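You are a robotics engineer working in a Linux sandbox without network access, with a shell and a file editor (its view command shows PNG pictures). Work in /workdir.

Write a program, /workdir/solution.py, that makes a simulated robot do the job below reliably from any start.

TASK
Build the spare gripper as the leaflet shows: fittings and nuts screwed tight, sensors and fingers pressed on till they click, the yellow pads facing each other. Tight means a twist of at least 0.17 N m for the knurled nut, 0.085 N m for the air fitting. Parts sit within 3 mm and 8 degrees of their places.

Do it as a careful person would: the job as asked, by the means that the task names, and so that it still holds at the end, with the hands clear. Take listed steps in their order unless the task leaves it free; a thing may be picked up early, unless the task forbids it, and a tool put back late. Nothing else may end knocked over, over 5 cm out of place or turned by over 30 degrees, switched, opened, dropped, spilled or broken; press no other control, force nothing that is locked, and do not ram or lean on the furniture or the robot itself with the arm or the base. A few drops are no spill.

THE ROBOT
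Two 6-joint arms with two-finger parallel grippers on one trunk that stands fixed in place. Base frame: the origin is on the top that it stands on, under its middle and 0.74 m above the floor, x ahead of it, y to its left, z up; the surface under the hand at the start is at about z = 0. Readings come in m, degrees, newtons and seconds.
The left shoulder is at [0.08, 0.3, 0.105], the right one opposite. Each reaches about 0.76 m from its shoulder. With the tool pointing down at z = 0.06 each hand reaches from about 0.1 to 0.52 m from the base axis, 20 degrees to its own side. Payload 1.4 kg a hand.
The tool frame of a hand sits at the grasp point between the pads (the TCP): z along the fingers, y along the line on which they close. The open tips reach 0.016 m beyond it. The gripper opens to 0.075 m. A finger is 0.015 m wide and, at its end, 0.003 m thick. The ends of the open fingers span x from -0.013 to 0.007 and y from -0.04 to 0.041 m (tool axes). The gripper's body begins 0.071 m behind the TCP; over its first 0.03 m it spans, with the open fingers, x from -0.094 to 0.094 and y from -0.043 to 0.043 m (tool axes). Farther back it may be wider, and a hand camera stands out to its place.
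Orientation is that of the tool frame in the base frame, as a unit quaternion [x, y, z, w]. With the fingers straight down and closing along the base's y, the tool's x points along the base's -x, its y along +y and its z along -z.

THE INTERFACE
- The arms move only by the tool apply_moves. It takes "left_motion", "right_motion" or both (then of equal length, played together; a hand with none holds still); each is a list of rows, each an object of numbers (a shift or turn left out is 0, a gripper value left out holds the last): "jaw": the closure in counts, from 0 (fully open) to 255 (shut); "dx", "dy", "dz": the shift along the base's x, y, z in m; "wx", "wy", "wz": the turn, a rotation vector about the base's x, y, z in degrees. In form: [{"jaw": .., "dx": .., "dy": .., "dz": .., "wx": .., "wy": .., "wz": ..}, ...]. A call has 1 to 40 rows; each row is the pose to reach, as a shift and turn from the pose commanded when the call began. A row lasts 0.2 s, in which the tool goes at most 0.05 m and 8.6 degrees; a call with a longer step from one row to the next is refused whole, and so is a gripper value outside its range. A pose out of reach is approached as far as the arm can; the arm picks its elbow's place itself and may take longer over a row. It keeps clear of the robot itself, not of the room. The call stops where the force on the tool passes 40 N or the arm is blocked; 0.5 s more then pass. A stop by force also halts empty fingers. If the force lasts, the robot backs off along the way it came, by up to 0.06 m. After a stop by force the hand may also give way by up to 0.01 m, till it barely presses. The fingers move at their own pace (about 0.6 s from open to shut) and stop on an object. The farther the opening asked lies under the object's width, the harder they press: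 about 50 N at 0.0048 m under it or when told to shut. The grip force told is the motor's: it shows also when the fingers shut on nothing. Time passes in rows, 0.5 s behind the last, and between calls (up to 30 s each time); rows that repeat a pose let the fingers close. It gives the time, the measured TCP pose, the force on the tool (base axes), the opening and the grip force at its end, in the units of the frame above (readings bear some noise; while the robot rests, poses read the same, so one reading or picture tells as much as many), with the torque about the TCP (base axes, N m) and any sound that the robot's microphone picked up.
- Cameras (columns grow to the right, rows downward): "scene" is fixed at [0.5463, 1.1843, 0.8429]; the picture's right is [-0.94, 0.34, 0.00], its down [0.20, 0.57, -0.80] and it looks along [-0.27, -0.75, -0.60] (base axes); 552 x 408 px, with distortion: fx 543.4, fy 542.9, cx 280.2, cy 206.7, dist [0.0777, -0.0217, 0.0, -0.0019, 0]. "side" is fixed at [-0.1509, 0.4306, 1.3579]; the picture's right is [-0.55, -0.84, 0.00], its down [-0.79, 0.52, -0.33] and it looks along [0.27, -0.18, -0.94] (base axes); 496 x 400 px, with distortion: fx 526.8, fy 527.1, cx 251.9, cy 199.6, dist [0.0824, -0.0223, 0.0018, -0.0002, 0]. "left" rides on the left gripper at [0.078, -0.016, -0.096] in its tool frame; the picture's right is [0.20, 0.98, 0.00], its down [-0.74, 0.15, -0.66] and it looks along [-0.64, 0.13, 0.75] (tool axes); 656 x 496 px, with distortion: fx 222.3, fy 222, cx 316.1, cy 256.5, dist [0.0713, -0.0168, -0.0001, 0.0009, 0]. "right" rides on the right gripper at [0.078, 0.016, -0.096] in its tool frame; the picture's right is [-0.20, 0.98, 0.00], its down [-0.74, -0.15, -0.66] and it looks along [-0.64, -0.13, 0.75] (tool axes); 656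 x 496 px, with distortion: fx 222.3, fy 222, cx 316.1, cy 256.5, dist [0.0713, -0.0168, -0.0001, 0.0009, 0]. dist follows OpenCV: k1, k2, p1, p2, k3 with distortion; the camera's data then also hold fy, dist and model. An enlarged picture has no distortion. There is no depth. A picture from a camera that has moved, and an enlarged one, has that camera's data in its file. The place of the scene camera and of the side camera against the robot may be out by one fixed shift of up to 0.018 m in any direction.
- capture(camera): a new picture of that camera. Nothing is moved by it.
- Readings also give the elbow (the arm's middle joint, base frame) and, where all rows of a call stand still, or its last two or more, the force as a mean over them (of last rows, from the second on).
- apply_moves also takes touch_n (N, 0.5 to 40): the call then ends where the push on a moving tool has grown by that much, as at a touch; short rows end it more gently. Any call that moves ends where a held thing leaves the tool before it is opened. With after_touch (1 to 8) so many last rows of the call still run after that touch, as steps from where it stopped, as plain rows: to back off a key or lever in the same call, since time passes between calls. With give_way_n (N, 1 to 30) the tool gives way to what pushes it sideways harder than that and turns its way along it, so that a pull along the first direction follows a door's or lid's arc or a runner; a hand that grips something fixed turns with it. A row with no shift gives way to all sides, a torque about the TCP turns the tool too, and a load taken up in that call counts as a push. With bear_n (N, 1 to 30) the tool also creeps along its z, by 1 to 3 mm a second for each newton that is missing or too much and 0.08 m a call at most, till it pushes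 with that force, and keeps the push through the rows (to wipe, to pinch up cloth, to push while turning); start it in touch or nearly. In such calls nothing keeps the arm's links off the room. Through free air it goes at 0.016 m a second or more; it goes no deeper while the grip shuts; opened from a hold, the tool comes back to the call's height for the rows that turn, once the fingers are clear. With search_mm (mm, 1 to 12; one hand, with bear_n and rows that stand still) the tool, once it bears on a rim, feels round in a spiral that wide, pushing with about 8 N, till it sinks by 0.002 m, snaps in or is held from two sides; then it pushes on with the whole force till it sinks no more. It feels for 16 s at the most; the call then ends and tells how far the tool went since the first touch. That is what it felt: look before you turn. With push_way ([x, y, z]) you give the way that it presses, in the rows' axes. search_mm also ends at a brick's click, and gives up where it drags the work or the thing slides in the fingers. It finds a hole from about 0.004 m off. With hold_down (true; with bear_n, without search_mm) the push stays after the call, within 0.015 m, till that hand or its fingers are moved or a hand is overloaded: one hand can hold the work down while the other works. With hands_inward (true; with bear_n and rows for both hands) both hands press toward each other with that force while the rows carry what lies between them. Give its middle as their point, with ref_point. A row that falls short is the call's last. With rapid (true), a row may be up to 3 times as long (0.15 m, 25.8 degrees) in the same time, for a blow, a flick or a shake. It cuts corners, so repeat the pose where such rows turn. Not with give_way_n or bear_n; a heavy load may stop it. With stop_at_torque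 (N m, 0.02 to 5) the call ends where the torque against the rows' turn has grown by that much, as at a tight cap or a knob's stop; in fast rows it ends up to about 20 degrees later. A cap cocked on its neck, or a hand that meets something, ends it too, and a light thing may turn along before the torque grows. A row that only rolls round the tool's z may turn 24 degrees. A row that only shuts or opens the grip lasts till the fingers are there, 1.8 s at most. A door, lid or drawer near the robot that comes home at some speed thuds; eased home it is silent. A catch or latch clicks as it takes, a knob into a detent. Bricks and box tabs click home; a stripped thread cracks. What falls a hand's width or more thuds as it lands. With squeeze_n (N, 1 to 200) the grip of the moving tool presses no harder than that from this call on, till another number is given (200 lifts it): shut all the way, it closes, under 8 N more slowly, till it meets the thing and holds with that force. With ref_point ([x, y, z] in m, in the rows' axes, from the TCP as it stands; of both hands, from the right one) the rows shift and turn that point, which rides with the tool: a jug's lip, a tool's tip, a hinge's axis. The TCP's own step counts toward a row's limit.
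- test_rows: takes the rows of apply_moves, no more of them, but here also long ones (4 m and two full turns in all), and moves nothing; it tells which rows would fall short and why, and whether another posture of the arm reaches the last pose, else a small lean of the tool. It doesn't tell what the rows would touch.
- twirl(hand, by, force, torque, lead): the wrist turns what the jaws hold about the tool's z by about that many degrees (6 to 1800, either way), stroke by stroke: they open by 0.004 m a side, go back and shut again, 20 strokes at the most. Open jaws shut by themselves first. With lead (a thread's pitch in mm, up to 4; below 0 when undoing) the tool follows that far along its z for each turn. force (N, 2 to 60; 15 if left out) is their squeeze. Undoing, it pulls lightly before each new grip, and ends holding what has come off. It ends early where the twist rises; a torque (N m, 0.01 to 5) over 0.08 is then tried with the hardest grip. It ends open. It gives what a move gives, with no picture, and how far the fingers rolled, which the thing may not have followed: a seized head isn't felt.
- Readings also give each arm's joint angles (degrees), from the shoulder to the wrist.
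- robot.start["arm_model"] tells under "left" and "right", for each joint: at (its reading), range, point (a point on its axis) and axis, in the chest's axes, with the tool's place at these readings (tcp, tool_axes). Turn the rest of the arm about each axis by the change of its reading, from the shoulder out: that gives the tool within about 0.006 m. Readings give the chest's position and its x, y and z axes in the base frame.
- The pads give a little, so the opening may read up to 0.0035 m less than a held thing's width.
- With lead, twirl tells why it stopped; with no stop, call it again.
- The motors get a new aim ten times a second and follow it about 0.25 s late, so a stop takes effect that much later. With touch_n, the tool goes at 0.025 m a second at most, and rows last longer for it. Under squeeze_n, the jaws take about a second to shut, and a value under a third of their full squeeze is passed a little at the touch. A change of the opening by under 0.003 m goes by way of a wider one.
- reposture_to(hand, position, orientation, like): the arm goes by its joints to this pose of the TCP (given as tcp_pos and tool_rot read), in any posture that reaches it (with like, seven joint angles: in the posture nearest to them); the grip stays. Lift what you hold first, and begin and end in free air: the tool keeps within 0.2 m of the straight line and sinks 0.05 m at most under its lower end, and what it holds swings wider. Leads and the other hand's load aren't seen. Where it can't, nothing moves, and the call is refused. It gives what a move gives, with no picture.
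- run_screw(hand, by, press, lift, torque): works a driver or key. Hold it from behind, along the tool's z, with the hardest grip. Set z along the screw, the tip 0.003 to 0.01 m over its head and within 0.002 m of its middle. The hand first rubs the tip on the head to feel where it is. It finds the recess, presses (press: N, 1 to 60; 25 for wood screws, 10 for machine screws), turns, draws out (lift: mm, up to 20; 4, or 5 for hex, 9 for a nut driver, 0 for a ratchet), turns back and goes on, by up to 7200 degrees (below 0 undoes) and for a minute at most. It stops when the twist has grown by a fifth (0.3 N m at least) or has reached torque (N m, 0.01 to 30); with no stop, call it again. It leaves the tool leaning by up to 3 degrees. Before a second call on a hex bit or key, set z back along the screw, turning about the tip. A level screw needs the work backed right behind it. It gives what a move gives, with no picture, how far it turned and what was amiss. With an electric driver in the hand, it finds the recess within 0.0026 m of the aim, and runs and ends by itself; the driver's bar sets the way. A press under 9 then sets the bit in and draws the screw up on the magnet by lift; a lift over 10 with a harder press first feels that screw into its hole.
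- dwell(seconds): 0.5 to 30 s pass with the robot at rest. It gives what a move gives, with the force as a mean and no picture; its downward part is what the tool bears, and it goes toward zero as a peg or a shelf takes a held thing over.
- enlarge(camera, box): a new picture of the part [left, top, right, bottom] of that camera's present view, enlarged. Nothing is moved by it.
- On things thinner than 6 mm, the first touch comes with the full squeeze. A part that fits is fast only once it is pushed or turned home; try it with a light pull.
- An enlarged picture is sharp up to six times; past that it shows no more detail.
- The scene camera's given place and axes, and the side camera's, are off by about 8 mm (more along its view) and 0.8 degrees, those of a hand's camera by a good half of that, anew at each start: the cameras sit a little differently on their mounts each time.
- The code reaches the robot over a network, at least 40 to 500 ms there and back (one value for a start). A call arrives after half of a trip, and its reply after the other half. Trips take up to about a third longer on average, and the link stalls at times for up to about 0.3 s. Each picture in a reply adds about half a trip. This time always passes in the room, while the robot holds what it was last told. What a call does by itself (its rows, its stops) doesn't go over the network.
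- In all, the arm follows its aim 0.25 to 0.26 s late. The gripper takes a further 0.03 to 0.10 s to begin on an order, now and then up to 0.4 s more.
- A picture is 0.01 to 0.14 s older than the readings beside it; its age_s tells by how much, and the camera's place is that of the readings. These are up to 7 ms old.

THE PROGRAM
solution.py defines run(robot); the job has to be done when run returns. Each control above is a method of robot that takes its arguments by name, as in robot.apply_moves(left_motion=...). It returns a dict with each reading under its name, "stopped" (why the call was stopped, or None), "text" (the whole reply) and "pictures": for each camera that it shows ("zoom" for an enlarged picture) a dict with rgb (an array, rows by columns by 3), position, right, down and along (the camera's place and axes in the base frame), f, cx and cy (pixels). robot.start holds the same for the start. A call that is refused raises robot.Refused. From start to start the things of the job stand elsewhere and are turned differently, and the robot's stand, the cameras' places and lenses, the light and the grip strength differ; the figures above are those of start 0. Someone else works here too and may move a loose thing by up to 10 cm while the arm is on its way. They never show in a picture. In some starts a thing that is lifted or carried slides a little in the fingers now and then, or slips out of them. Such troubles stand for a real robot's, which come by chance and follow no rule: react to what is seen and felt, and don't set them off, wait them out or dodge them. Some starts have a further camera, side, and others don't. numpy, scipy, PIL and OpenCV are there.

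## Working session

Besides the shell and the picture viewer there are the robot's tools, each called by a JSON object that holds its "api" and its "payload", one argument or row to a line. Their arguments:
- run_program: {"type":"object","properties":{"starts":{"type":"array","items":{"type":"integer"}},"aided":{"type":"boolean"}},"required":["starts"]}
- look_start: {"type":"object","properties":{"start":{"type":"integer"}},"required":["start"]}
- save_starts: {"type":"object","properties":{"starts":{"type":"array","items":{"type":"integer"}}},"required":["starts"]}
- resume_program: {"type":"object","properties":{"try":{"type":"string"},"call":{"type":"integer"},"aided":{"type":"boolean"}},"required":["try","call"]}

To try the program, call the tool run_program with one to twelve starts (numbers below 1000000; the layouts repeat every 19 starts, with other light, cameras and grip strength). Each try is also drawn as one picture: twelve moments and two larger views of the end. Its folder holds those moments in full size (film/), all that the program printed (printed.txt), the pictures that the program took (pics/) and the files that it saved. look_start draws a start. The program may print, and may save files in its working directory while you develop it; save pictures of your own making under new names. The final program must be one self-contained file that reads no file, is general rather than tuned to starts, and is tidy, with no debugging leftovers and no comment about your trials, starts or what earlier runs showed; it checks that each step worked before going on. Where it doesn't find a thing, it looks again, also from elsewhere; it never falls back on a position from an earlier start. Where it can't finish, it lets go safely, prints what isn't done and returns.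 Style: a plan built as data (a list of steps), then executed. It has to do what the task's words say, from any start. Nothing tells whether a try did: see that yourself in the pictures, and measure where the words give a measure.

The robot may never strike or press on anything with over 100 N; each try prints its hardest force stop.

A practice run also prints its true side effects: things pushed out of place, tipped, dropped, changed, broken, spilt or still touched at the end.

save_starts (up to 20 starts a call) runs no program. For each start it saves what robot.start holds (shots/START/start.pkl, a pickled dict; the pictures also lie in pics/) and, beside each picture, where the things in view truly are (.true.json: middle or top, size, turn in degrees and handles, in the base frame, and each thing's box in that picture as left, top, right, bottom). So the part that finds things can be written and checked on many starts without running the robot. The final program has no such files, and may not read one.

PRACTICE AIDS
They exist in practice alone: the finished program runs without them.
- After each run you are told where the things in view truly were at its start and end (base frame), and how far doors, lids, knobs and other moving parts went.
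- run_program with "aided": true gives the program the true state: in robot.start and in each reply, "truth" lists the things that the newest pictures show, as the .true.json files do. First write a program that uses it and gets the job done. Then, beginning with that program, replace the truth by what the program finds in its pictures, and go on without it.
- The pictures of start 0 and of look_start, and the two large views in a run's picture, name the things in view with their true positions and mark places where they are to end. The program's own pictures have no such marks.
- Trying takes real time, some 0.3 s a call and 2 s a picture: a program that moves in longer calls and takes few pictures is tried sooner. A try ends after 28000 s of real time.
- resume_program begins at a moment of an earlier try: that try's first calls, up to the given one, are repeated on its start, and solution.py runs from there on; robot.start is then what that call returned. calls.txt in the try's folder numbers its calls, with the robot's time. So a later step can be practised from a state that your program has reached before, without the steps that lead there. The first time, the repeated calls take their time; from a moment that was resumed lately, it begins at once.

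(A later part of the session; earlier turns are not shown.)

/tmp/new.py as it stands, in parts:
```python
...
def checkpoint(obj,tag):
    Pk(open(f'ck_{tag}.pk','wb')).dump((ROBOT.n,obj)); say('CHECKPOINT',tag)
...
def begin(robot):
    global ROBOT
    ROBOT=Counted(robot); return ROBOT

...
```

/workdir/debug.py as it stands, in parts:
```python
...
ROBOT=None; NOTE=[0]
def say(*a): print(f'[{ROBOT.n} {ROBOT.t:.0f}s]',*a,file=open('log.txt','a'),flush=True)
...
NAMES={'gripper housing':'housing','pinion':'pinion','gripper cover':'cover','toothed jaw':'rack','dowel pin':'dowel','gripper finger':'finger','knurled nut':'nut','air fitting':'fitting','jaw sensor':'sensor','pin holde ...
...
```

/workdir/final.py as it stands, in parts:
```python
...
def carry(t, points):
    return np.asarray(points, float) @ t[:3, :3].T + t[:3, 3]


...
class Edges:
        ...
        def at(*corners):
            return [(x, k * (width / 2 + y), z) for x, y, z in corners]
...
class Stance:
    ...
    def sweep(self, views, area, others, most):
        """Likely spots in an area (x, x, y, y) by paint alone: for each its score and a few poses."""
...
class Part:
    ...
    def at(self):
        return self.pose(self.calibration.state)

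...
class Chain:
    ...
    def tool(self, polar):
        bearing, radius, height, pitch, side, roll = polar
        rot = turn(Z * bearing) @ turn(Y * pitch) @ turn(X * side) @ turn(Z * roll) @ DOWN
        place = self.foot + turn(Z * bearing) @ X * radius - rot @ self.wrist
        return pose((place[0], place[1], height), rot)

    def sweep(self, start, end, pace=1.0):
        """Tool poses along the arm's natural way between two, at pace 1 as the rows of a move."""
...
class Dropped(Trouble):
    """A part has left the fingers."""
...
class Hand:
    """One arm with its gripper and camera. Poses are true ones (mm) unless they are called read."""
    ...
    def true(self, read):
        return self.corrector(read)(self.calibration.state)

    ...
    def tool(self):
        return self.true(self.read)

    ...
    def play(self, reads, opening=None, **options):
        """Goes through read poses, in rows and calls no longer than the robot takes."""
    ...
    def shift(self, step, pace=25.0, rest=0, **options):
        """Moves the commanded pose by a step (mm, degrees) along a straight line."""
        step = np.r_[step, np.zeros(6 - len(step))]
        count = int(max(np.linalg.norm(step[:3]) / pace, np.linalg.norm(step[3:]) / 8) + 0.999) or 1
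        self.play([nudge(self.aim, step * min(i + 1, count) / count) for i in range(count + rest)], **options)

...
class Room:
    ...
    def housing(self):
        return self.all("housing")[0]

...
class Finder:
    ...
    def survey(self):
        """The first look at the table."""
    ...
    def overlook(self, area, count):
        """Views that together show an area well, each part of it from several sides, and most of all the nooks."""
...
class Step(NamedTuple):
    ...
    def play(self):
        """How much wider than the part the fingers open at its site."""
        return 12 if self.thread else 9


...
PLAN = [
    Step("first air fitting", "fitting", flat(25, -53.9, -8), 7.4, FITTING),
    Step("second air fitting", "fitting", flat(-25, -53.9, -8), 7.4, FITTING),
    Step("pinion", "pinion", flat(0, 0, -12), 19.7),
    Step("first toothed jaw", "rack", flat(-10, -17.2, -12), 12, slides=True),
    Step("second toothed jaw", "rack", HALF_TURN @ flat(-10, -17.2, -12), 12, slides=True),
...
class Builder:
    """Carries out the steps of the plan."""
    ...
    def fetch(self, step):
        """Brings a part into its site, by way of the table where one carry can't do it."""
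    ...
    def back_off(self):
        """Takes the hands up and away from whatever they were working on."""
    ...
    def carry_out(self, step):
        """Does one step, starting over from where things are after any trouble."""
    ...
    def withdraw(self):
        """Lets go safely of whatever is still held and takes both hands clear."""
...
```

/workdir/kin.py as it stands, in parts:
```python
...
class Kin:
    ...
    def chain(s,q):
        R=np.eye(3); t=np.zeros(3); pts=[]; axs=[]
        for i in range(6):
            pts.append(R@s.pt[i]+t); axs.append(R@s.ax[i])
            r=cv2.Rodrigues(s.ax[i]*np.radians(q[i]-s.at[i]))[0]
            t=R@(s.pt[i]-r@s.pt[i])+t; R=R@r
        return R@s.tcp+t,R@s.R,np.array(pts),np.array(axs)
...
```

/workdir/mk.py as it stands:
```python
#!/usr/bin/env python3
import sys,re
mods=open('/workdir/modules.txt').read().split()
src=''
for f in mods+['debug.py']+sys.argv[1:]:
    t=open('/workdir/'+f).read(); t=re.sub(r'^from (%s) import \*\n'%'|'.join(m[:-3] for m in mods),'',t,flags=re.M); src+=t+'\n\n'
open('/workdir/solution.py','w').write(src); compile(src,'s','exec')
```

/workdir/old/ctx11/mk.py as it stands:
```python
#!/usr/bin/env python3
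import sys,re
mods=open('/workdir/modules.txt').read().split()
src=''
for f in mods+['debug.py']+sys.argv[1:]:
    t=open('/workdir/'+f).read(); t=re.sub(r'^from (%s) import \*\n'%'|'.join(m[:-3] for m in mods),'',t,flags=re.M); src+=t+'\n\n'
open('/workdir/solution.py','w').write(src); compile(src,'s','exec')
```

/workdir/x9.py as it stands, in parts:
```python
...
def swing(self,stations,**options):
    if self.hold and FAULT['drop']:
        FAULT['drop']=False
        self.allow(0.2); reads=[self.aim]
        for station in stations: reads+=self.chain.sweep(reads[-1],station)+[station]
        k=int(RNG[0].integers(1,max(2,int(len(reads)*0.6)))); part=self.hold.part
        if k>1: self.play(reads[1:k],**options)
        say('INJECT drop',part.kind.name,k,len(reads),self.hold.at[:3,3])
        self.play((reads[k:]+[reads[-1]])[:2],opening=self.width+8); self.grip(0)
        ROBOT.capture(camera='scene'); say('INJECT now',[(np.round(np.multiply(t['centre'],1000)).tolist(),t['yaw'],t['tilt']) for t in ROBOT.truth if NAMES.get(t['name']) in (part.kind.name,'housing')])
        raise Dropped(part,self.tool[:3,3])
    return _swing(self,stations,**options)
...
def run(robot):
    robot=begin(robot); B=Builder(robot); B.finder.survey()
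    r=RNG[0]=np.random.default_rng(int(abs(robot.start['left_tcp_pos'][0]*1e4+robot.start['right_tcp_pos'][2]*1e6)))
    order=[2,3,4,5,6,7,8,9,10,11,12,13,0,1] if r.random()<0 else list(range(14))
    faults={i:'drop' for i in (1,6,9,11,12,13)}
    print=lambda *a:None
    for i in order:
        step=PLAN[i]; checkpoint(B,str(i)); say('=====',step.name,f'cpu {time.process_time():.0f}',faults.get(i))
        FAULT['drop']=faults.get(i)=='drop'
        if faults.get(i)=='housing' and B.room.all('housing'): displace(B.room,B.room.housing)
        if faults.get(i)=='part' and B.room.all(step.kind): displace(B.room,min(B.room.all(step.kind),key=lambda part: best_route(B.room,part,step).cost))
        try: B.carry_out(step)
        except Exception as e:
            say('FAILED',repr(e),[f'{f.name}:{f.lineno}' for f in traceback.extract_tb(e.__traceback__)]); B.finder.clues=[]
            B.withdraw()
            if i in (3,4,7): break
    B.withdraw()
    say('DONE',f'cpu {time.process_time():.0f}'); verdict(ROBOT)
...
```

```bash
cd /workdir && cat > x10.py <<'E'
FAULT={'drop':None}
RNG=[None]
_swing=Hand.swing
def swing(self,stations,**options):
    if self.hold and FAULT['drop'] is not None:
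        target,d=FAULT['drop']
        reads=[self.aim]
        for station in stations: reads+=self.chain.sweep(reads[-1],station)+[station]
        apart=[np.linalg.norm((carry(self.true(r)@self.hold.grasp,self.hold.part.kind.middle)-target)[:2]) for r in reads]
        if min(apart)<95:
            FAULT['drop']=None
            k=max(1,next(i for i,a in enumerate(apart) if a<=max(d,min(apart)+3))); part=self.hold.part
            self.play(reads[1:k+1],**options)
            say('INJECT drop',part.kind.name,k,len(reads),self.hold.at[:3,3])
            self.play([reads[k]]*2,opening=self.width+8); self.shift(Z*25)
            ROBOT.capture(camera='scene'); say('INJECT now',[(np.round(np.multiply(t['centre'],1000)).tolist(),t['yaw'],t['tilt']) for t in ROBOT.truth if NAMES.get(t['name']) in (part.kind.name,'housing')])
            raise Dropped(part,self.tool[:3,3])
    return _swing(self,stations,**options)
Hand.swing=swing
def collect(B,i):
    step=PLAN[i]; B.seat=None; say('===== drop',step.name)
    FAULT['drop']=(B.room.housing.middle,RNG[0].uniform(20,95))
    try: B.fetch(step)
    except Dropped as e:
        B.back_off(); x,y,_=B.room.housing.middle; views=B.finder.overlook((x-110,x+110,y-110,y+110),6)
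        truths=[]
        ROBOT.capture(camera='scene')
        for h in B.room.hands: h.reply=None
        data=[dict(pose=v.pose,focal=v.focal,centre=v.centre,dist=v.dist,png=cv2.imencode('.png',v.rgb)[1],tool=v.tool,width=v.width,side=v.hand.side) for v in views]
        checkpoint((B,step.kind,e.place,data,ROBOT.truth),f'drop{i}')
    except Trouble as e: say('FAILED',repr(e)); B.withdraw()
def run(robot):
    robot=begin(robot); B=Builder(robot); B.finder.survey()
    r=RNG[0]=np.random.default_rng(int(abs(robot.start['left_tcp_pos'][0]*1e4+robot.start['right_tcp_pos'][2]*1e6)))
    done,drops=[((),(0,2,3)),((2,3),(4,5,7)),((2,3,4,5,6),(7,)),((2,3,4,5,6),(7,)),((3,4,7),(8,10,12,9,11,13))][r.integers(5)]
    say('MODE',done,drops)
    try:
        for i in done: say('=====',PLAN[i].name); B.carry_out(PLAN[i])
        for i in drops: collect(B,i)
    except Exception as e: say('FAILED',repr(e),[f'{f.name}:{f.lineno}' for f in traceback.extract_tb(e.__traceback__)])
    say('DONE',f'cpu {time.process_time():.0f}')
_print=print
def print(*a,**k):
    if 'file' in k: _print(*a,**k)
E
cp final.py old/ctx14/final_037.py; ./mk.py x10.py; cat shapes.py
```

```text
from vis import *

TOP = 38.0  # height of the housing's top face; the housing's frame lies in that face


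def housing_shape():
    s = Shape(2.0).block(-85, 85, -33.9, 33.9, -27.4, -12, "b")
    s.loop([(-85, -33.9, 0), (85, -33.9, 0), (85, 33.9, 0), (-85, 33.9, 0)])
    s.block(-41.9, 41.9, -68.9, -33.9, -27.4, 0.2, "tsb")
    s.paint("slate").block(-39.9, 39.9, 33.9, 64, -27.4, 0.1, "tsb").paint("grey")
    for k in (1, -1):
        s.block(k * 58.2, k * 85, -33.9, 33.9, -12, 0).block(-58.2, 58.2, k * 25.2, k * 33.9, -12, 0)
        s.block(k * 15, k * 58.2, -9.5, 9.5, -12, -0.4).block(k * 38.35, k * 58.2, -k * 9.5, -k * 25.2, -12, -0.4, "t")
        s.line((k * 58.2, -33.9, 0), (k * 58.2, 33.9, 0)).line((-58.2, k * 25.2, 0), (58.2, k * 25.2, 0))
        s.line((k * 15, -9.5, -0.4), (k * 15, 9.5, -0.4)).line((k * 15, k * 9.5, -0.4), (k * 58.2, k * 9.5, -0.4))
        s.line((k * 85, 33.9, 0), (k * 85, 33.9, -27.4)).line((k * 85, -33.9, 0), (k * 85, -33.9, -27.4))
        s.ring(5.3, 0, k * 71.15, -k * 18).ring(6.55, 0.2, k * 25, -53.9).ring(6.4, 0.1, k * 25, 52.2)
        s.barrel(2.7, 0, 21.35, k * 71.2, k * 14.1, "st")
    return s.barrel(2.95, -12, 7)


def cover_shape():
    s = Shape(2.0).paint("orange").block(-85, 85, -27.9, 27.9, 0, 8, "tsb").ring(7.8, 8)
    for k in (1, -1):
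        s.ring(5.7, 8, k * 71.2, -k * 18).ring(3.6, 8, k * 71.2, k * 14.1)
        s.loop([(k * x, k * y, 8) for x, y in ((18.1, 10.7), (54.2, 10.7), (54.2, 24), (18.1, 24))])
    return s


def fitting_shape():
    s = Shape(0.7).paint("blue").barrel(7.97, 32.3, 36, edges="st").ring(3.96, 36).paint("chrome")
    s.barrel(6.3, 1.3, 8, edges="sb").barrel(8.27, 24.2, 32.3, edges="st")
    corners = [(10.4 * np.cos(a), 10.4 * np.sin(a)) for a in np.arange(6) * np.pi / 3]
    for z in (8, 24.2):
        s.loop([(x, y, z) for x, y in corners])
    for x, y in corners:
        s.line((x, y, 8), (x, y, 24.2))
    return s.solid([(x, y, z) for x, y in corners for z in (8, 24.2)])


def pinion_shape():
    return Shape(0.7).paint("brass").barrel(6.9, 12, 26, edges="st").ring(3.3, 26).barrel(10.1, 0, 12, edges="sb")


def rack_shape():
    s = Shape(1.0).paint("steel").block(-38, 38, -7.2, 7.2, 0, 11.5, "tsb").block(-32.8, -19.2, -5.3, 5.3, 11.5, 21.5, "st")
    return s.block(-30.5, -21.5, -4.5, 4.5, 21.5, 35, "st").block(-29, -23, -3, 3, 35, 36, "t")


def dowel_shape():
    return Shape(0.6).paint("steel").barrel(5, 1.2, 26.7, edges="stb").ring(3.7, 28).barrel(3.7, 0, 28, edges="")


def nut_shape():
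    return Shape(0.7).paint("brass").barrel(12.1, 6.3, 17.8, edges="stb").ring(3.4, 18).barrel(7.5, 0, 6.3, edges="sb")


def sensor_shape():
    s = Shape(0.7).paint("yellow").barrel(7.95, 17.6, 38, edges="sb").ring(6.5, 40.3).paint("chrome")
    return s.barrel(5.95, 0.5, 17.6, edges="sb").barrel(4.6, 38, 47, edges="st").ring(3.6, 47)


def finger_shape():
    s = Shape(1.2).paint("yellow").block(7.8, 10.4, -1.95, 17.6, 40, 67, "tsb")
    s.paint("black").block(-10.15, 7.8, -18.5, 18.5, 0, 20.8, "tsb")
    root = [(-10.15, -2.9, 20.8), (7.8, -2.9, 20.8), (7.8, 18.6, 20.8), (-10.15, 18.6, 20.8)]
    tip = [(-2.7, -2.9, 68), (7.8, -2.9, 68), (7.8, 18.6, 68), (-2.7, 18.6, 68)]
    for a, b in zip(root, tip):
        s.line(a, b)
    waist = list(0.6 * np.array(root) + 0.4 * np.array(tip))
    return s.loop(tip).solid(root + waist).solid(waist + tip)


def holder_shape():
    s = Shape(2.0).block(-66, 66, -42, 42, 0, 26, "tsb")
    for x in (-48, 0, 48):
        s.ring(6.5, 26, x, -24).ring(6.5, 26, x, 24)
    return s


def rest_shape():
    return Shape().block(-65, -55, -34, 34, 0, 12).block(55, 65, -34, 34, 0, 12)


def mast_shape():
    return Shape().barrel(49, 0, 31).barrel(40, 31, 88).barrel(19, 88, 900)


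@lru_cache
def claw_shape(width):
    """The robot's own two fingers at an opening, in the tool's frame."""
    s = Shape(1.0)
    for k in (1, -1):
        def at(*corners):
            return [(x, k * (width / 2 + y), z) for x, y, z in corners]
        s.line(*at((6.5, 3.0, 11.1), (6.5, 7.4, -13.5))).line(*at((6.5, 7.4, -13.5), (6.5, 20.5, -45)))
        s.line(*at((6.5, -0.3, 11.1), (6.5, 2.7, -45))).line(*at((-6.1, -0.3, 12.75), (-43.2, 1.5, -30)))
        s.line(*at((6.7, -0.3, 12.8), (6.7, 3.0, 12.8)))
        s.solid(at((6.5, -0.3, 12.8), (6.5, 3, 12.8), (4, -0.3, 15), (-4, -0.3, 15), (-4, 3, 15),
                   (6.5, 7.4, -13.5), (6.5, 1, -13.5), (-29, 0.8, -13.5), (-29, 7.4, -13.5)))
        s.solid(at((6.5, 7.4, -13.5), (6.5, 1, -13.5), (-29, 0.8, -13.5), (-29, 7.4, -13.5),
                   (6.5, 3, -52), (6.5, 23.5, -52), (-62, 2.5, -52), (-62, 23.5, -52)))
    return s.block(-94, 7, -50, 50, -100, -64)
```

{"api": "run_program", "payload": {
  "starts": [328,329,330,331,332,333,334,335,336,337,338,339],
  "aided": true
}}

```text
start 328: the program ran to its end; ended at 397 s after 208 calls; force stops 0; side effects: none; picture: runs/038_start328/film.png
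truly, at the start (base frame, m): gripper housing middle [0.381, 0.201, 0.03], turned 72.0 degrees; pinion middle [0.288, 0.37, 0.013], turned 158.0 degrees; gripper cover middle [0.457, 0.414, 0.016], turned -91.0 degrees; toothed jaw middle [0.212, 0.048, 0.018], turned 106.0 degrees; dowel pin middle [0.397, 0.018, 0.014], turned 152.0 degrees; toothed jaw middle [0.288, 0.445, 0.018], turned -133.0 degrees; dowel pin middle [0.489, -0.106, 0.014], turned 110.0 degrees; gripper finger middle [0.176, 0.326, 0.034], turned 69.0 degrees; knurled nut middle [0.342, -0.207, 0.009], turned 6.0 degrees; air fitting middle [0.26, -0.123, 0.018], turned -3.0 degrees; jaw sensor middle [0.453, 0.068, 0.024], turned 50.0 degrees; gripper finger middle [0.455, 0.551, 0.034], turned 121.0 degrees; knurled nut middle [0.336, 0.003, 0.009], turned 110.0 degrees; air fitting middle [0.3, -0.201, 0.018], turned -138.0 degrees; jaw sensor middle [0.323, -0.115, 0.024], turned -119.0 degrees; cover rest middle [0.457, 0.414, 0.006], turned -91.0 degrees
truly, at the end (base frame, m): gripper housing middle [0.381, 0.201, 0.03], turned 72.0 degrees; pinion middle [0.379, 0.201, 0.039], turned -145.0 degrees; gripper cover middle [0.397, 0.239, 0.054], turned -108.0 degrees; toothed jaw middle [0.392, 0.187, 0.044], turned 72.0 degrees; dowel pin middle [0.423, 0.15, 0.052], turned -158.0 degrees; toothed jaw middle [0.376, 0.216, 0.042], turned -106.0 degrees; dowel pin middle [0.489, -0.106, 0.014], turned 110.0 degrees; gripper finger middle [0.176, 0.326, 0.034], turned 69.0 degrees; knurled nut middle [0.342, -0.207, 0.009], turned 6.0 degrees; air fitting middle [0.26, -0.123, 0.018], turned -3.0 degrees; jaw sensor middle [0.453, 0.068, 0.024], turned 50.0 degrees; gripper finger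 middle [0.455, 0.551, 0.034], turned 121.0 degrees; knurled nut middle [0.336, 0.003, 0.009], turned 110.0 degrees; air fitting middle [0.3, -0.201, 0.018], turned -138.0 degrees; jaw sensor middle [0.323, -0.115, 0.024], turned -119.0 degrees; cover rest middle [0.457, 0.414, 0.006], turned -91.0 degrees

start 329: the program ran to its end; ended at 421 s after 240 calls; force stops 0; side effects: none; picture: runs/038_start329/film.png
truly, at the start (base frame, m): gripper housing middle [0.361, -0.192, 0.03], turned -102.0 degrees; pinion middle [0.163, -0.325, 0.013], turned -131.0 degrees; gripper cover middle [0.459, 0.065, 0.016], turned -98.0 degrees; toothed jaw middle [0.261, 0.024, 0.018], turned -87.0 degrees; dowel pin middle [0.448, -0.357, 0.014], turned 8.0 degrees; toothed jaw middle [0.248, 0.171, 0.018], turned -133.0 degrees; dowel pin middle [0.268, -0.331, 0.014], turned -38.0 degrees; gripper finger middle [0.059, -0.073, 0.034], turned 69.0 degrees; knurled nut middle [0.327, -0.381, 0.009], turned 153.0 degrees; air fitting middle [0.259, -0.408, 0.018], turned 170.0 degrees; jaw sensor middle [0.481, -0.411, 0.024], turned 3.0 degrees; gripper finger middle [0.172, -0.2, 0.034], turned -170.0 degrees; knurled nut middle [0.189, -0.455, 0.009], turned 101.0 degrees; air fitting middle [0.311, -0.522, 0.009], turned 111.0 degrees; jaw sensor middle [0.475, -0.231, 0.024], turned 174.0 degrees; yellow load plug middle [0.448, 0.297, 0.028], turned 0.0 degrees
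truly, at the end (base frame, m): gripper housing middle [0.361, -0.192, 0.03], turned -102.0 degrees; pinion middle [0.364, -0.192, 0.039], turned 22.0 degrees; gripper cover middle [0.254, -0.119, 0.004], turned -108.0 degrees; toothed jaw middle [0.349, -0.179, 0.044], turned -102.0 degrees; dowel pin middle [0.448, -0.357, 0.014], turned 8.0 degrees; toothed jaw middle [0.32, -0.15, 0.045], turned 92.0 degrees; dowel pin middle [0.328, -0.249, 0.043], turned 16.0 degrees; gripper finger middle [0.059, -0.073, 0.034], turned 69.0 degrees; knurled nut middle [0.327, -0.381, 0.009], turned 153.0 degrees; air fitting middle [0.259, -0.408, 0.018], turned 170.0 degrees; jaw sensor middle [0.481, -0.411, 0.024], turned 3.0 degrees; gripper finger middle [0.172, -0.2, 0.034], turned -170.0 degrees; knurled nut middle [0.189, -0.455, 0.009], turned 101.0 degrees; air fitting middle [0.311, -0.522, 0.009], turned 111.0 degrees; jaw sensor middle [0.475, -0.231, 0.024], turned 174.0 degrees; cover rest middle [0.459, 0.065, 0.006], turned -98.0 degrees

start 330: the program ran to its end; ended at 660 s after 347 calls; force stops 0; side effects: none; picture: runs/038_start330/film.png
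truly, at the start (base frame, m): gripper housing middle [0.303, 0.172, 0.03], turned 9.0 degrees; pinion middle [0.178, 0.269, 0.013], turned 168.0 degrees; gripper cover middle [0.374, 0.373, 0.016], turned -57.0 degrees; toothed jaw middle [0.335, 0.521, 0.018], turned 149.0 degrees; dowel pin middle [0.426, -0.043, 0.014], turned -70.0 degrees; toothed jaw middle [0.025, 0.444, 0.018], turned 54.0 degrees; dowel pin middle [0.194, 0.012, 0.014], turned -30.0 degrees; gripper finger middle [0.145, 0.414, 0.034], turned 139.0 degrees; knurled nut middle [0.157, 0.087, 0.009], turned 111.0 degrees; air fitting middle [0.475, -0.077, 0.018], turned 28.0 degrees; jaw sensor middle [0.368, -0.114, 0.024], turned 122.0 degrees; gripper finger middle [0.424, 0.555, 0.034], turned -133.0 degrees; knurled nut middle [0.259, 0.011, 0.009], turned -125.0 degrees; air fitting middle [0.14, -0.008, 0.018], turned 55.0 degrees; jaw sensor middle [0.207, -0.064, 0.024], turned 173.0 degrees; cover rest middle [0.374, 0.373, 0.006], turned -57.0 degrees
truly, at the end (base frame, m): gripper housing middle [0.303, 0.172, 0.03], turned 9.0 degrees; pinion middle [0.178, 0.269, 0.013], turned 168.0 degrees; gripper cover middle [0.302, 0.174, 0.042], turned 8.0 degrees; toothed jaw middle [0.296, 0.156, 0.044], turned 8.0 degrees; dowel pin middle [0.426, -0.043, 0.014], turned -70.0 degrees; toothed jaw middle [0.31, 0.193, 0.044], turned -171.0 degrees; dowel pin middle [0.194, 0.012, 0.014], turned -30.0 degrees; gripper finger middle [0.29, 0.311, 0.01], turned -137.0 degrees; knurled nut middle [0.236, 0.109, 0.009], turned -130.0 degrees; air fitting middle [0.475, -0.077, 0.018], turned 28.0 degrees; jaw sensor middle [0.339, 0.174, 0.054], turned -141.0 degrees; gripper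 finger middle [0.354, 0.204, 0.08], turned -169.0 degrees; knurled nut middle [0.421, 0.03, 0.012], turned 167.0 degrees; air fitting middle [0.14, -0.008, 0.018], turned 55.0 degrees; jaw sensor middle [0.293, 0.199, 0.054], turned -145.0 degrees; cover rest middle [0.374, 0.373, 0.006], turned -57.0 degrees

start 331: the program ran to its end; ended at 311 s after 200 calls; force stops 0; side effects: none; picture: runs/038_start331/film.png
truly, at the start (base frame, m): gripper housing middle [0.177, -0.008, 0.03], turned 19.0 degrees; pinion middle [0.018, 0.08, 0.013], turned 46.0 degrees; gripper cover middle [0.37, 0.163, 0.016], turned -88.0 degrees; toothed jaw middle [0.339, -0.072, 0.018], turned -26.0 degrees; dowel pin middle [0.36, -0.38, 0.014], turned 11.0 degrees; toothed jaw middle [0.225, 0.324, 0.018], turned 79.0 degrees; dowel pin middle [0.34, -0.449, 0.014], turned 164.0 degrees; gripper finger middle [0.386, 0.312, 0.034], turned 69.0 degrees; knurled nut middle [0.214, -0.384, 0.009], turned 1.0 degrees; air fitting middle [0.369, -0.184, 0.018], turned -14.0 degrees; jaw sensor middle [0.393, -0.243, 0.024], turned 12.0 degrees; gripper finger middle [0.207, 0.23, 0.034], turned 97.0 degrees; knurled nut middle [0.235, -0.455, 0.009], turned -41.0 degrees; air fitting middle [0.071, -0.127, 0.018], turned -128.0 degrees; jaw sensor middle [0.323, -0.139, 0.024], turned -165.0 degrees; pin holder middle [0.303, -0.32, 0.013], turned -90.0 degrees
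truly, at the end (base frame, m): gripper housing middle [0.177, -0.008, 0.03], turned 19.0 degrees; pinion middle [0.177, -0.005, 0.039], turned 37.0 degrees; gripper cover middle [0.211, 0.029, 0.061], turned -4.0 degrees; toothed jaw middle [0.172, -0.025, 0.044], turned 19.0 degrees; dowel pin middle [0.36, -0.38, 0.014], turned 11.0 degrees; toothed jaw middle [0.186, 0.029, 0.056], turned -179.0 degrees; gripper finger middle [0.386, 0.312, 0.034], turned 69.0 degrees; knurled nut middle [0.214, -0.384, 0.009], turned 1.0 degrees; air fitting middle [0.369, -0.184, 0.018], turned -14.0 degrees; jaw sensor middle [0.393, -0.243, 0.024], turned 12.0 degrees; gripper finger middle [0.207, 0.23, 0.034], turned 97.0 degrees; knurled nut middle [0.235, -0.455, 0.009], turned -41.0 degrees; air fitting middle [0.071, -0.127, 0.018], turned -128.0 degrees; jaw sensor middle [0.323, -0.139, 0.024], turned -165.0 degrees; pin holder middle [0.303, -0.32, 0.013], turned -90.0 degrees; cover rest middle [0.37, 0.163, 0.006], turned -88.0 degrees

start 332: the program ran to its end; ended at 632 s after 358 calls; force stops 0; side effects: none; picture: runs/038_start332/film.png
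truly, at the start (base frame, m): gripper housing middle [0.364, 0.103, 0.03], turned -93.0 degrees; pinion middle [0.369, -0.274, 0.013], turned 58.0 degrees; gripper cover middle [0.401, 0.362, 0.016], turned -95.0 degrees; toothed jaw middle [0.346, 0.511, 0.018], turned 176.0 degrees; dowel pin middle [0.497, -0.122, 0.014], turned -109.0 degrees; toothed jaw middle [0.412, -0.015, 0.018], turned -176.0 degrees; dowel pin middle [0.507, -0.268, 0.014], turned 34.0 degrees; gripper finger middle [0.227, 0.083, 0.034], turned 18.0 degrees; knurled nut middle [0.499, -0.184, 0.009], turned -147.0 degrees; air fitting middle [0.287, -0.194, 0.018], turned -111.0 degrees; jaw sensor middle [0.121, -0.167, 0.024], turned 65.0 degrees; gripper finger middle [0.247, 0.234, 0.034], turned 152.0 degrees; knurled nut middle [0.274, -0.044, 0.009], turned -62.0 degrees; air fitting middle [0.37, -0.323, 0.018], turned 24.0 degrees; jaw sensor middle [0.204, -0.126, 0.024], turned -143.0 degrees; cover rest middle [0.401, 0.362, 0.006], turned -95.0 degrees
truly, at the end (base frame, m): gripper housing middle [0.364, 0.103, 0.03], turned -93.0 degrees; pinion middle [0.369, -0.274, 0.013], turned 58.0 degrees; gripper cover middle [0.365, 0.104, 0.042], turned 87.0 degrees; toothed jaw middle [0.35, 0.114, 0.044], turned -93.0 degrees; dowel pin middle [0.497, -0.122, 0.014], turned -109.0 degrees; toothed jaw middle [0.383, 0.093, 0.044], turned 86.0 degrees; dowel pin middle [0.507, -0.268, 0.014], turned 34.0 degrees; gripper finger middle [0.213, 0.171, 0.008], turned 156.0 degrees; knurled nut middle [0.315, 0.133, 0.046], turned 19.0 degrees; air fitting middle [0.287, -0.194, 0.018], turned -111.0 degrees; jaw sensor middle [0.513, 0.05, 0.008], turned 83.0 degrees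; gripper finger middle [0.348, 0.119, 0.067], turned 37.0 degrees; knurled nut middle [0.347, 0.054, 0.055], turned 136.0 degrees; air fitting middle [0.37, -0.323, 0.018], turned 24.0 degrees; jaw sensor middle [0.263, 0.076, 0.008], turned 51.0 degrees; gripper leaflet middle [0.642, 0.08, 0.133], turned -90.0 degrees

start 333: the program ran to its end; ended at 421 s after 215 calls; force stops 0; side effects: none; picture: runs/038_start333/film.png
truly, at the start (base frame, m): gripper housing middle [0.25, 0.297, 0.03], turned -21.0 degrees; pinion middle [0.232, -0.171, 0.013], turned -14.0 degrees; gripper cover middle [0.428, 0.441, 0.016], turned -82.0 degrees; toothed jaw middle [0.325, 0.569, 0.018], turned -22.0 degrees; dowel pin middle [0.334, -0.089, 0.014], turned 171.0 degrees; toothed jaw middle [0.124, 0.45, 0.018], turned -20.0 degrees; dowel pin middle [0.344, -0.155, 0.014], turned 137.0 degrees; gripper finger middle [0.111, 0.565, 0.034], turned -169.0 degrees; knurled nut middle [0.206, -0.037, 0.009], turned -169.0 degrees; air fitting middle [0.182, 0.041, 0.018], turned 19.0 degrees; jaw sensor middle [0.477, -0.066, 0.024], turned 144.0 degrees; gripper finger middle [0.509, 0.436, 0.034], turned -19.0 degrees; knurled nut middle [0.306, 0.033, 0.009], turned -175.0 degrees; air fitting middle [0.259, -0.015, 0.018], turned -173.0 degrees; jaw sensor middle [0.205, -0.213, 0.024], turned 174.0 degrees; cover rest middle [0.428, 0.441, 0.006], turned -82.0 degrees
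truly, at the end (base frame, m): gripper housing middle [0.25, 0.297, 0.03], turned -21.0 degrees; pinion middle [0.25, 0.299, 0.039], turned -65.0 degrees; gripper cover middle [0.282, 0.314, 0.055], turned 177.0 degrees; toothed jaw middle [0.311, 0.443, 0.007], turned 75.0 degrees; dowel pin middle [0.334, -0.089, 0.014], turned 171.0 degrees; toothed jaw middle [0.234, 0.287, 0.044], turned -21.0 degrees; dowel pin middle [0.344, -0.155, 0.014], turned 137.0 degrees; gripper finger middle [0.111, 0.565, 0.034], turned -169.0 degrees; knurled nut middle [0.206, -0.037, 0.009], turned -169.0 degrees; air fitting middle [0.182, 0.041, 0.018], turned 19.0 degrees; jaw sensor middle [0.477, -0.066, 0.024], turned 144.0 degrees; gripper finger middle [0.509, 0.436, 0.034], turned -19.0 degrees; knurled nut middle [0.306, 0.033, 0.009], turned -175.0 degrees; air fitting middle [0.259, -0.015, 0.018], turned -173.0 degrees; jaw sensor middle [0.205, -0.213, 0.024], turned 174.0 degrees; cover rest middle [0.428, 0.441, 0.006], turned -82.0 degrees

start 334: the program ran to its end; ended at 297 s after 216 calls; force stops 0; side effects: none; picture: runs/038_start334/film.png
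truly, at the start (base frame, m): gripper housing middle [0.314, 0.106, 0.03], turned -81.0 degrees; pinion middle [0.494, 0.174, 0.013], turned -143.0 degrees; gripper cover middle [0.452, 0.291, 0.016], turned -84.0 degrees; toothed jaw middle [0.315, 0.308, 0.018], turned 94.0 degrees; dowel pin middle [0.497, -0.028, 0.014], turned 45.0 degrees; toothed jaw middle [0.444, 0.437, 0.018], turned 78.0 degrees; dowel pin middle [0.207, 0.037, 0.014], turned 12.0 degrees; gripper finger middle [0.2, 0.481, 0.034], turned -65.0 degrees; knurled nut middle [0.259, -0.02, 0.009], turned 114.0 degrees; air fitting middle [0.46, 0.08, 0.018], turned -64.0 degrees; jaw sensor middle [0.363, -0.045, 0.024], turned 138.0 degrees; gripper finger middle [0.148, 0.358, 0.034], turned 158.0 degrees; knurled nut middle [0.445, -0.302, 0.009], turned -168.0 degrees; air fitting middle [0.17, -0.08, 0.018], turned -86.0 degrees; jaw sensor middle [0.119, -0.185, 0.024], turned -43.0 degrees; cover rest middle [0.452, 0.291, 0.006], turned -84.0 degrees
truly, at the end (base frame, m): gripper housing middle [0.314, 0.106, 0.03], turned -81.0 degrees; pinion middle [0.316, 0.106, 0.039], turned -117.0 degrees; gripper cover middle [0.449, 0.291, 0.016], turned -83.0 degrees; toothed jaw middle [0.335, 0.099, 0.044], turned 100.0 degrees; dowel pin middle [0.323, 0.179, 0.04], turned 54.0 degrees; toothed jaw middle [0.297, 0.114, 0.044], turned -81.0 degrees; dowel pin middle [0.309, 0.033, 0.04], turned 7.0 degrees; gripper finger middle [0.2, 0.481, 0.034], turned -65.0 degrees; knurled nut middle [0.259, -0.02, 0.009], turned 114.0 degrees; air fitting middle [0.46, 0.08, 0.018], turned -64.0 degrees; jaw sensor middle [0.363, -0.045, 0.024], turned 138.0 degrees; gripper finger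 middle [0.148, 0.358, 0.034], turned 158.0 degrees; knurled nut middle [0.445, -0.302, 0.009], turned -168.0 degrees; air fitting middle [0.17, -0.08, 0.018], turned -86.0 degrees; jaw sensor middle [0.119, -0.185, 0.024], turned -43.0 degrees; cover rest middle [0.452, 0.291, 0.006], turned -84.0 degrees

start 335: the program ran to its end; ended at 254 s after 134 calls; force stops 0; side effects: none; picture: runs/038_start335/film.png
truly, at the start (base frame, m): gripper housing middle [0.352, 0.186, 0.03], turned -79.0 degrees; pinion middle [0.339, 0.024, 0.013], turned -92.0 degrees; gripper cover middle [0.426, 0.453, 0.016], turned -95.0 degrees; toothed jaw middle [0.32, 0.533, 0.018], turned 176.0 degrees; dowel pin middle [0.409, -0.18, 0.014], turned -163.0 degrees; toothed jaw middle [0.289, 0.374, 0.018], turned 116.0 degrees; dowel pin middle [0.278, -0.193, 0.014], turned -32.0 degrees; gripper finger middle [0.183, 0.353, 0.034], turned -1.0 degrees; knurled nut middle [0.196, -0.101, 0.009], turned -173.0 degrees; air fitting middle [0.208, 0.004, 0.018], turned -145.0 degrees; jaw sensor middle [0.484, 0.123, 0.024], turned 72.0 degrees; gripper finger middle [0.462, 0.309, 0.034], turned -2.0 degrees; knurled nut middle [0.145, 0.005, 0.009], turned -121.0 degrees; air fitting middle [0.463, -0.097, 0.018], turned -36.0 degrees; jaw sensor middle [0.262, -0.079, 0.024], turned 21.0 degrees; cover rest middle [0.426, 0.453, 0.006], turned -95.0 degrees
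truly, at the end (base frame, m): gripper housing middle [0.352, 0.186, 0.03], turned -79.0 degrees; pinion middle [0.326, 0.175, 0.051], turned -130.0 degrees; gripper cover middle [0.426, 0.453, 0.016], turned -95.0 degrees; toothed jaw middle [0.32, 0.533, 0.018], turned 176.0 degrees; dowel pin middle [0.409, -0.18, 0.014], turned -163.0 degrees; toothed jaw middle [0.33, 0.22, 0.056], turned -55.0 degrees; dowel pin middle [0.278, -0.193, 0.014], turned -32.0 degrees; gripper finger middle [0.183, 0.353, 0.034], turned -1.0 degrees; knurled nut middle [0.196, -0.101, 0.009], turned -173.0 degrees; air fitting middle [0.333, 0.149, 0.047], turned -106.0 degrees; jaw sensor middle [0.484, 0.123, 0.024], turned 72.0 degrees; gripper finger middle [0.462, 0.309, 0.034], turned -2.0 degrees; knurled nut middle [0.145, 0.005, 0.009], turned -121.0 degrees; air fitting middle [0.463, -0.097, 0.018], turned -36.0 degrees; jaw sensor middle [0.262, -0.079, 0.024], turned 21.0 degrees; gripper leaflet middle [0.635, 0.148, 0.133], turned -95.0 degrees

start 336: the program ran to its end; ended at 453 s after 239 calls; force stops 0; side effects: none; picture: runs/038_start336/film.png
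truly, at the start (base frame, m): gripper housing middle [0.264, 0.083, 0.03], turned -39.0 degrees; pinion middle [0.443, 0.097, 0.013], turned -124.0 degrees; gripper cover middle [0.433, 0.34, 0.016], turned -61.0 degrees; toothed jaw middle [0.315, 0.447, 0.018], turned -59.0 degrees; dowel pin middle [0.207, -0.255, 0.014], turned -11.0 degrees; toothed jaw middle [0.303, 0.342, 0.018], turned -135.0 degrees; dowel pin middle [0.255, -0.236, 0.014], turned -41.0 degrees; gripper finger middle [0.539, 0.423, 0.034], turned -178.0 degrees; knurled nut middle [0.253, -0.34, 0.009], turned 8.0 degrees; air fitting middle [0.513, 0.119, 0.018], turned 16.0 degrees; jaw sensor middle [0.506, 0.024, 0.024], turned -82.0 degrees; gripper finger middle [0.453, 0.21, 0.034], turned -143.0 degrees; knurled nut middle [0.471, -0.322, 0.009], turned -6.0 degrees; air fitting middle [0.27, -0.109, 0.018], turned 152.0 degrees; jaw sensor middle [0.435, -0.077, 0.024], turned 64.0 degrees; cover rest middle [0.433, 0.34, 0.006], turned -61.0 degrees
truly, at the end (base frame, m): gripper housing middle [0.264, 0.083, 0.03], turned -39.0 degrees; pinion middle [0.265, 0.085, 0.039], turned -104.0 degrees; gripper cover middle [0.266, 0.085, 0.042], turned -39.0 degrees; toothed jaw middle [0.246, 0.079, 0.044], turned -40.0 degrees; dowel pin middle [0.222, 0.144, 0.04], turned -21.0 degrees; toothed jaw middle [0.284, 0.093, 0.044], turned 141.0 degrees; dowel pin middle [0.309, 0.026, 0.04], turned 70.0 degrees; gripper finger middle [0.539, 0.423, 0.034], turned -178.0 degrees; knurled nut middle [0.253, -0.34, 0.009], turned 8.0 degrees; air fitting middle [0.513, 0.119, 0.018], turned 16.0 degrees; jaw sensor middle [0.506, 0.024, 0.024], turned -82.0 degrees; gripper finger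 middle [0.453, 0.21, 0.034], turned -143.0 degrees; knurled nut middle [0.471, -0.322, 0.009], turned -6.0 degrees; air fitting middle [0.27, -0.109, 0.018], turned 152.0 degrees; jaw sensor middle [0.435, -0.077, 0.024], turned 64.0 degrees; cover rest middle [0.433, 0.34, 0.006], turned -61.0 degrees

start 337: the program ran to its end; ended at 804 s after 439 calls; force stops 0; side effects: none; picture: runs/038_start337/film.png
truly, at the start (base frame, m): gripper housing middle [0.287, 0.223, 0.03], turned -96.0 degrees; pinion middle [0.408, -0.032, 0.013], turned 31.0 degrees; gripper cover middle [0.269, 0.44, 0.016], turned -68.0 degrees; toothed jaw middle [0.36, 0.069, 0.018], turned 11.0 degrees; dowel pin middle [0.086, 0.038, 0.014], turned -41.0 degrees; toothed jaw middle [0.144, 0.136, 0.018], turned -98.0 degrees; dowel pin middle [0.417, 0.211, 0.014], turned -122.0 degrees; gripper finger middle [-0.003, 0.42, 0.034], turned 105.0 degrees; knurled nut middle [0.246, 0.065, 0.009], turned 128.0 degrees; air fitting middle [0.128, -0.01, 0.018], turned 13.0 degrees; jaw sensor middle [0.365, -0.218, 0.024], turned -9.0 degrees; gripper finger middle [0.134, 0.542, 0.034], turned 94.0 degrees; knurled nut middle [0.058, 0.159, 0.009], turned -67.0 degrees; air fitting middle [0.201, 0.069, 0.018], turned 8.0 degrees; jaw sensor middle [0.12, 0.037, 0.024], turned -155.0 degrees; cover rest middle [0.269, 0.44, 0.006], turned -68.0 degrees
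truly, at the end (base frame, m): gripper housing middle [0.288, 0.223, 0.03], turned -95.0 degrees; pinion middle [0.29, 0.223, 0.039], turned 71.0 degrees; gripper cover middle [0.269, 0.44, 0.016], turned -68.0 degrees; toothed jaw middle [0.307, 0.207, 0.044], turned 85.0 degrees; dowel pin middle [0.086, 0.038, 0.014], turned -41.0 degrees; toothed jaw middle [0.274, 0.234, 0.044], turned -95.0 degrees; dowel pin middle [0.417, 0.211, 0.014], turned -122.0 degrees; gripper finger middle [-0.003, 0.42, 0.034], turned 105.0 degrees; knurled nut middle [0.246, 0.065, 0.009], turned 128.0 degrees; air fitting middle [0.128, -0.01, 0.018], turned 13.0 degrees; jaw sensor middle [0.365, -0.218, 0.024], turned -9.0 degrees; gripper finger middle [0.134, 0.542, 0.034], turned 94.0 degrees; knurled nut middle [0.058, 0.159, 0.009], turned -67.0 degrees; air fitting middle [0.201, 0.069, 0.018], turned 8.0 degrees; jaw sensor middle [0.12, 0.037, 0.024], turned -155.0 degrees; pin holder middle [0.303, -0.07, 0.013], turned -90.0 degrees

start 338: the program ran to its end; ended at 290 s after 206 calls; force stops 0; side effects: none; picture: runs/038_start338/film.png
truly, at the start (base frame, m): gripper housing middle [0.358, 0.004, 0.03], turned 64.0 degrees; pinion middle [0.508, -0.122, 0.013], turned 48.0 degrees; gripper cover middle [0.414, 0.239, 0.016], turned -116.0 degrees; toothed jaw middle [0.282, 0.34, 0.018], turned 121.0 degrees; dowel pin middle [0.227, -0.242, 0.014], turned 10.0 degrees; toothed jaw middle [0.299, -0.143, 0.018], turned 11.0 degrees; dowel pin middle [0.491, -0.068, 0.014], turned 74.0 degrees; gripper finger middle [0.195, 0.279, 0.034], turned 126.0 degrees; knurled nut middle [0.535, -0.3, 0.009], turned 175.0 degrees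; air fitting middle [0.209, -0.092, 0.018], turned 160.0 degrees; jaw sensor middle [0.187, -0.17, 0.024], turned -138.0 degrees; gripper finger middle [0.224, 0.152, 0.034], turned -137.0 degrees; knurled nut middle [0.285, -0.397, 0.009], turned 32.0 degrees; air fitting middle [0.362, -0.367, 0.018], turned 134.0 degrees; jaw sensor middle [0.506, -0.199, 0.024], turned -59.0 degrees; pin holder middle [0.403, -0.27, 0.013], turned -90.0 degrees
truly, at the end (base frame, m): gripper housing middle [0.358, 0.004, 0.03], turned 64.0 degrees; pinion middle [0.356, 0.005, 0.039], turned -8.0 degrees; gripper cover middle [0.341, 0.048, 0.053], turned 78.0 degrees; toothed jaw middle [0.355, 0.02, 0.042], turned -114.0 degrees; dowel pin middle [0.227, -0.242, 0.014], turned 10.0 degrees; toothed jaw middle [0.368, -0.012, 0.044], turned 64.0 degrees; dowel pin middle [0.427, 0.038, 0.005], turned 108.0 degrees; gripper finger middle [0.195, 0.279, 0.034], turned 126.0 degrees; knurled nut middle [0.535, -0.3, 0.009], turned 175.0 degrees; air fitting middle [0.209, -0.092, 0.018], turned 160.0 degrees; jaw sensor middle [0.187, -0.17, 0.024], turned -138.0 degrees; gripper finger middle [0.224, 0.152, 0.034], turned -137.0 degrees; knurled nut middle [0.285, -0.397, 0.009], turned 32.0 degrees; air fitting middle [0.362, -0.367, 0.018], turned 134.0 degrees; jaw sensor middle [0.506, -0.199, 0.024], turned -59.0 degrees; cover rest middle [0.414, 0.239, 0.006], turned -116.0 degrees

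start 339: the program ran to its end; ended at 549 s after 335 calls; force stops 0; side effects: none; picture: runs/038_start339/film.png
truly, at the start (base frame, m): gripper housing middle [0.332, 0.068, 0.03], turned -91.0 degrees; pinion middle [0.548, -0.272, 0.013], turned 22.0 degrees; gripper cover middle [0.371, 0.346, 0.016], turned -80.0 degrees; toothed jaw middle [0.227, 0.364, 0.018], turned -24.0 degrees; dowel pin middle [0.439, 0.173, 0.014], turned 156.0 degrees; toothed jaw middle [0.458, 0.329, 0.018], turned 74.0 degrees; dowel pin middle [0.475, -0.033, 0.014], turned 62.0 degrees; gripper finger middle [0.156, 0.427, 0.034], turned 24.0 degrees; knurled nut middle [0.215, 0.066, 0.009], turned -110.0 degrees; air fitting middle [0.179, -0.168, 0.018], turned -14.0 degrees; jaw sensor middle [0.156, 0.086, 0.024], turned 164.0 degrees; gripper finger middle [0.175, 0.182, 0.034], turned 170.0 degrees; knurled nut middle [0.305, -0.195, 0.009], turned -124.0 degrees; air fitting middle [0.388, -0.053, 0.018], turned -93.0 degrees; jaw sensor middle [0.363, -0.288, 0.024], turned -109.0 degrees; cover rest middle [0.371, 0.346, 0.006], turned -80.0 degrees
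truly, at the end (base frame, m): gripper housing middle [0.332, 0.068, 0.03], turned -91.0 degrees; pinion middle [0.548, -0.272, 0.013], turned 22.0 degrees; gripper cover middle [0.334, 0.068, 0.042], turned -90.0 degrees; toothed jaw middle [0.317, 0.078, 0.044], turned -91.0 degrees; dowel pin middle [0.439, 0.173, 0.014], turned 156.0 degrees; toothed jaw middle [0.352, 0.058, 0.044], turned 90.0 degrees; dowel pin middle [0.475, -0.033, 0.014], turned 62.0 degrees; gripper finger middle [0.35, 0.071, 0.056], turned -48.0 degrees; knurled nut middle [0.29, 0.232, 0.009], turned 14.0 degrees; air fitting middle [0.179, -0.168, 0.018], turned -14.0 degrees; jaw sensor middle [0.295, 0.035, 0.055], turned 159.0 degrees; gripper finger middle [0.276, 0.156, 0.01], turned 79.0 degrees; knurled nut middle [0.313, 0.014, 0.055], turned 176.0 degrees; air fitting middle [0.388, -0.053, 0.018], turned -93.0 degrees; jaw sensor middle [0.445, 0.029, 0.008], turned 53.0 degrees; cover rest middle [0.371, 0.345, 0.006], turned -80.0 degrees
```

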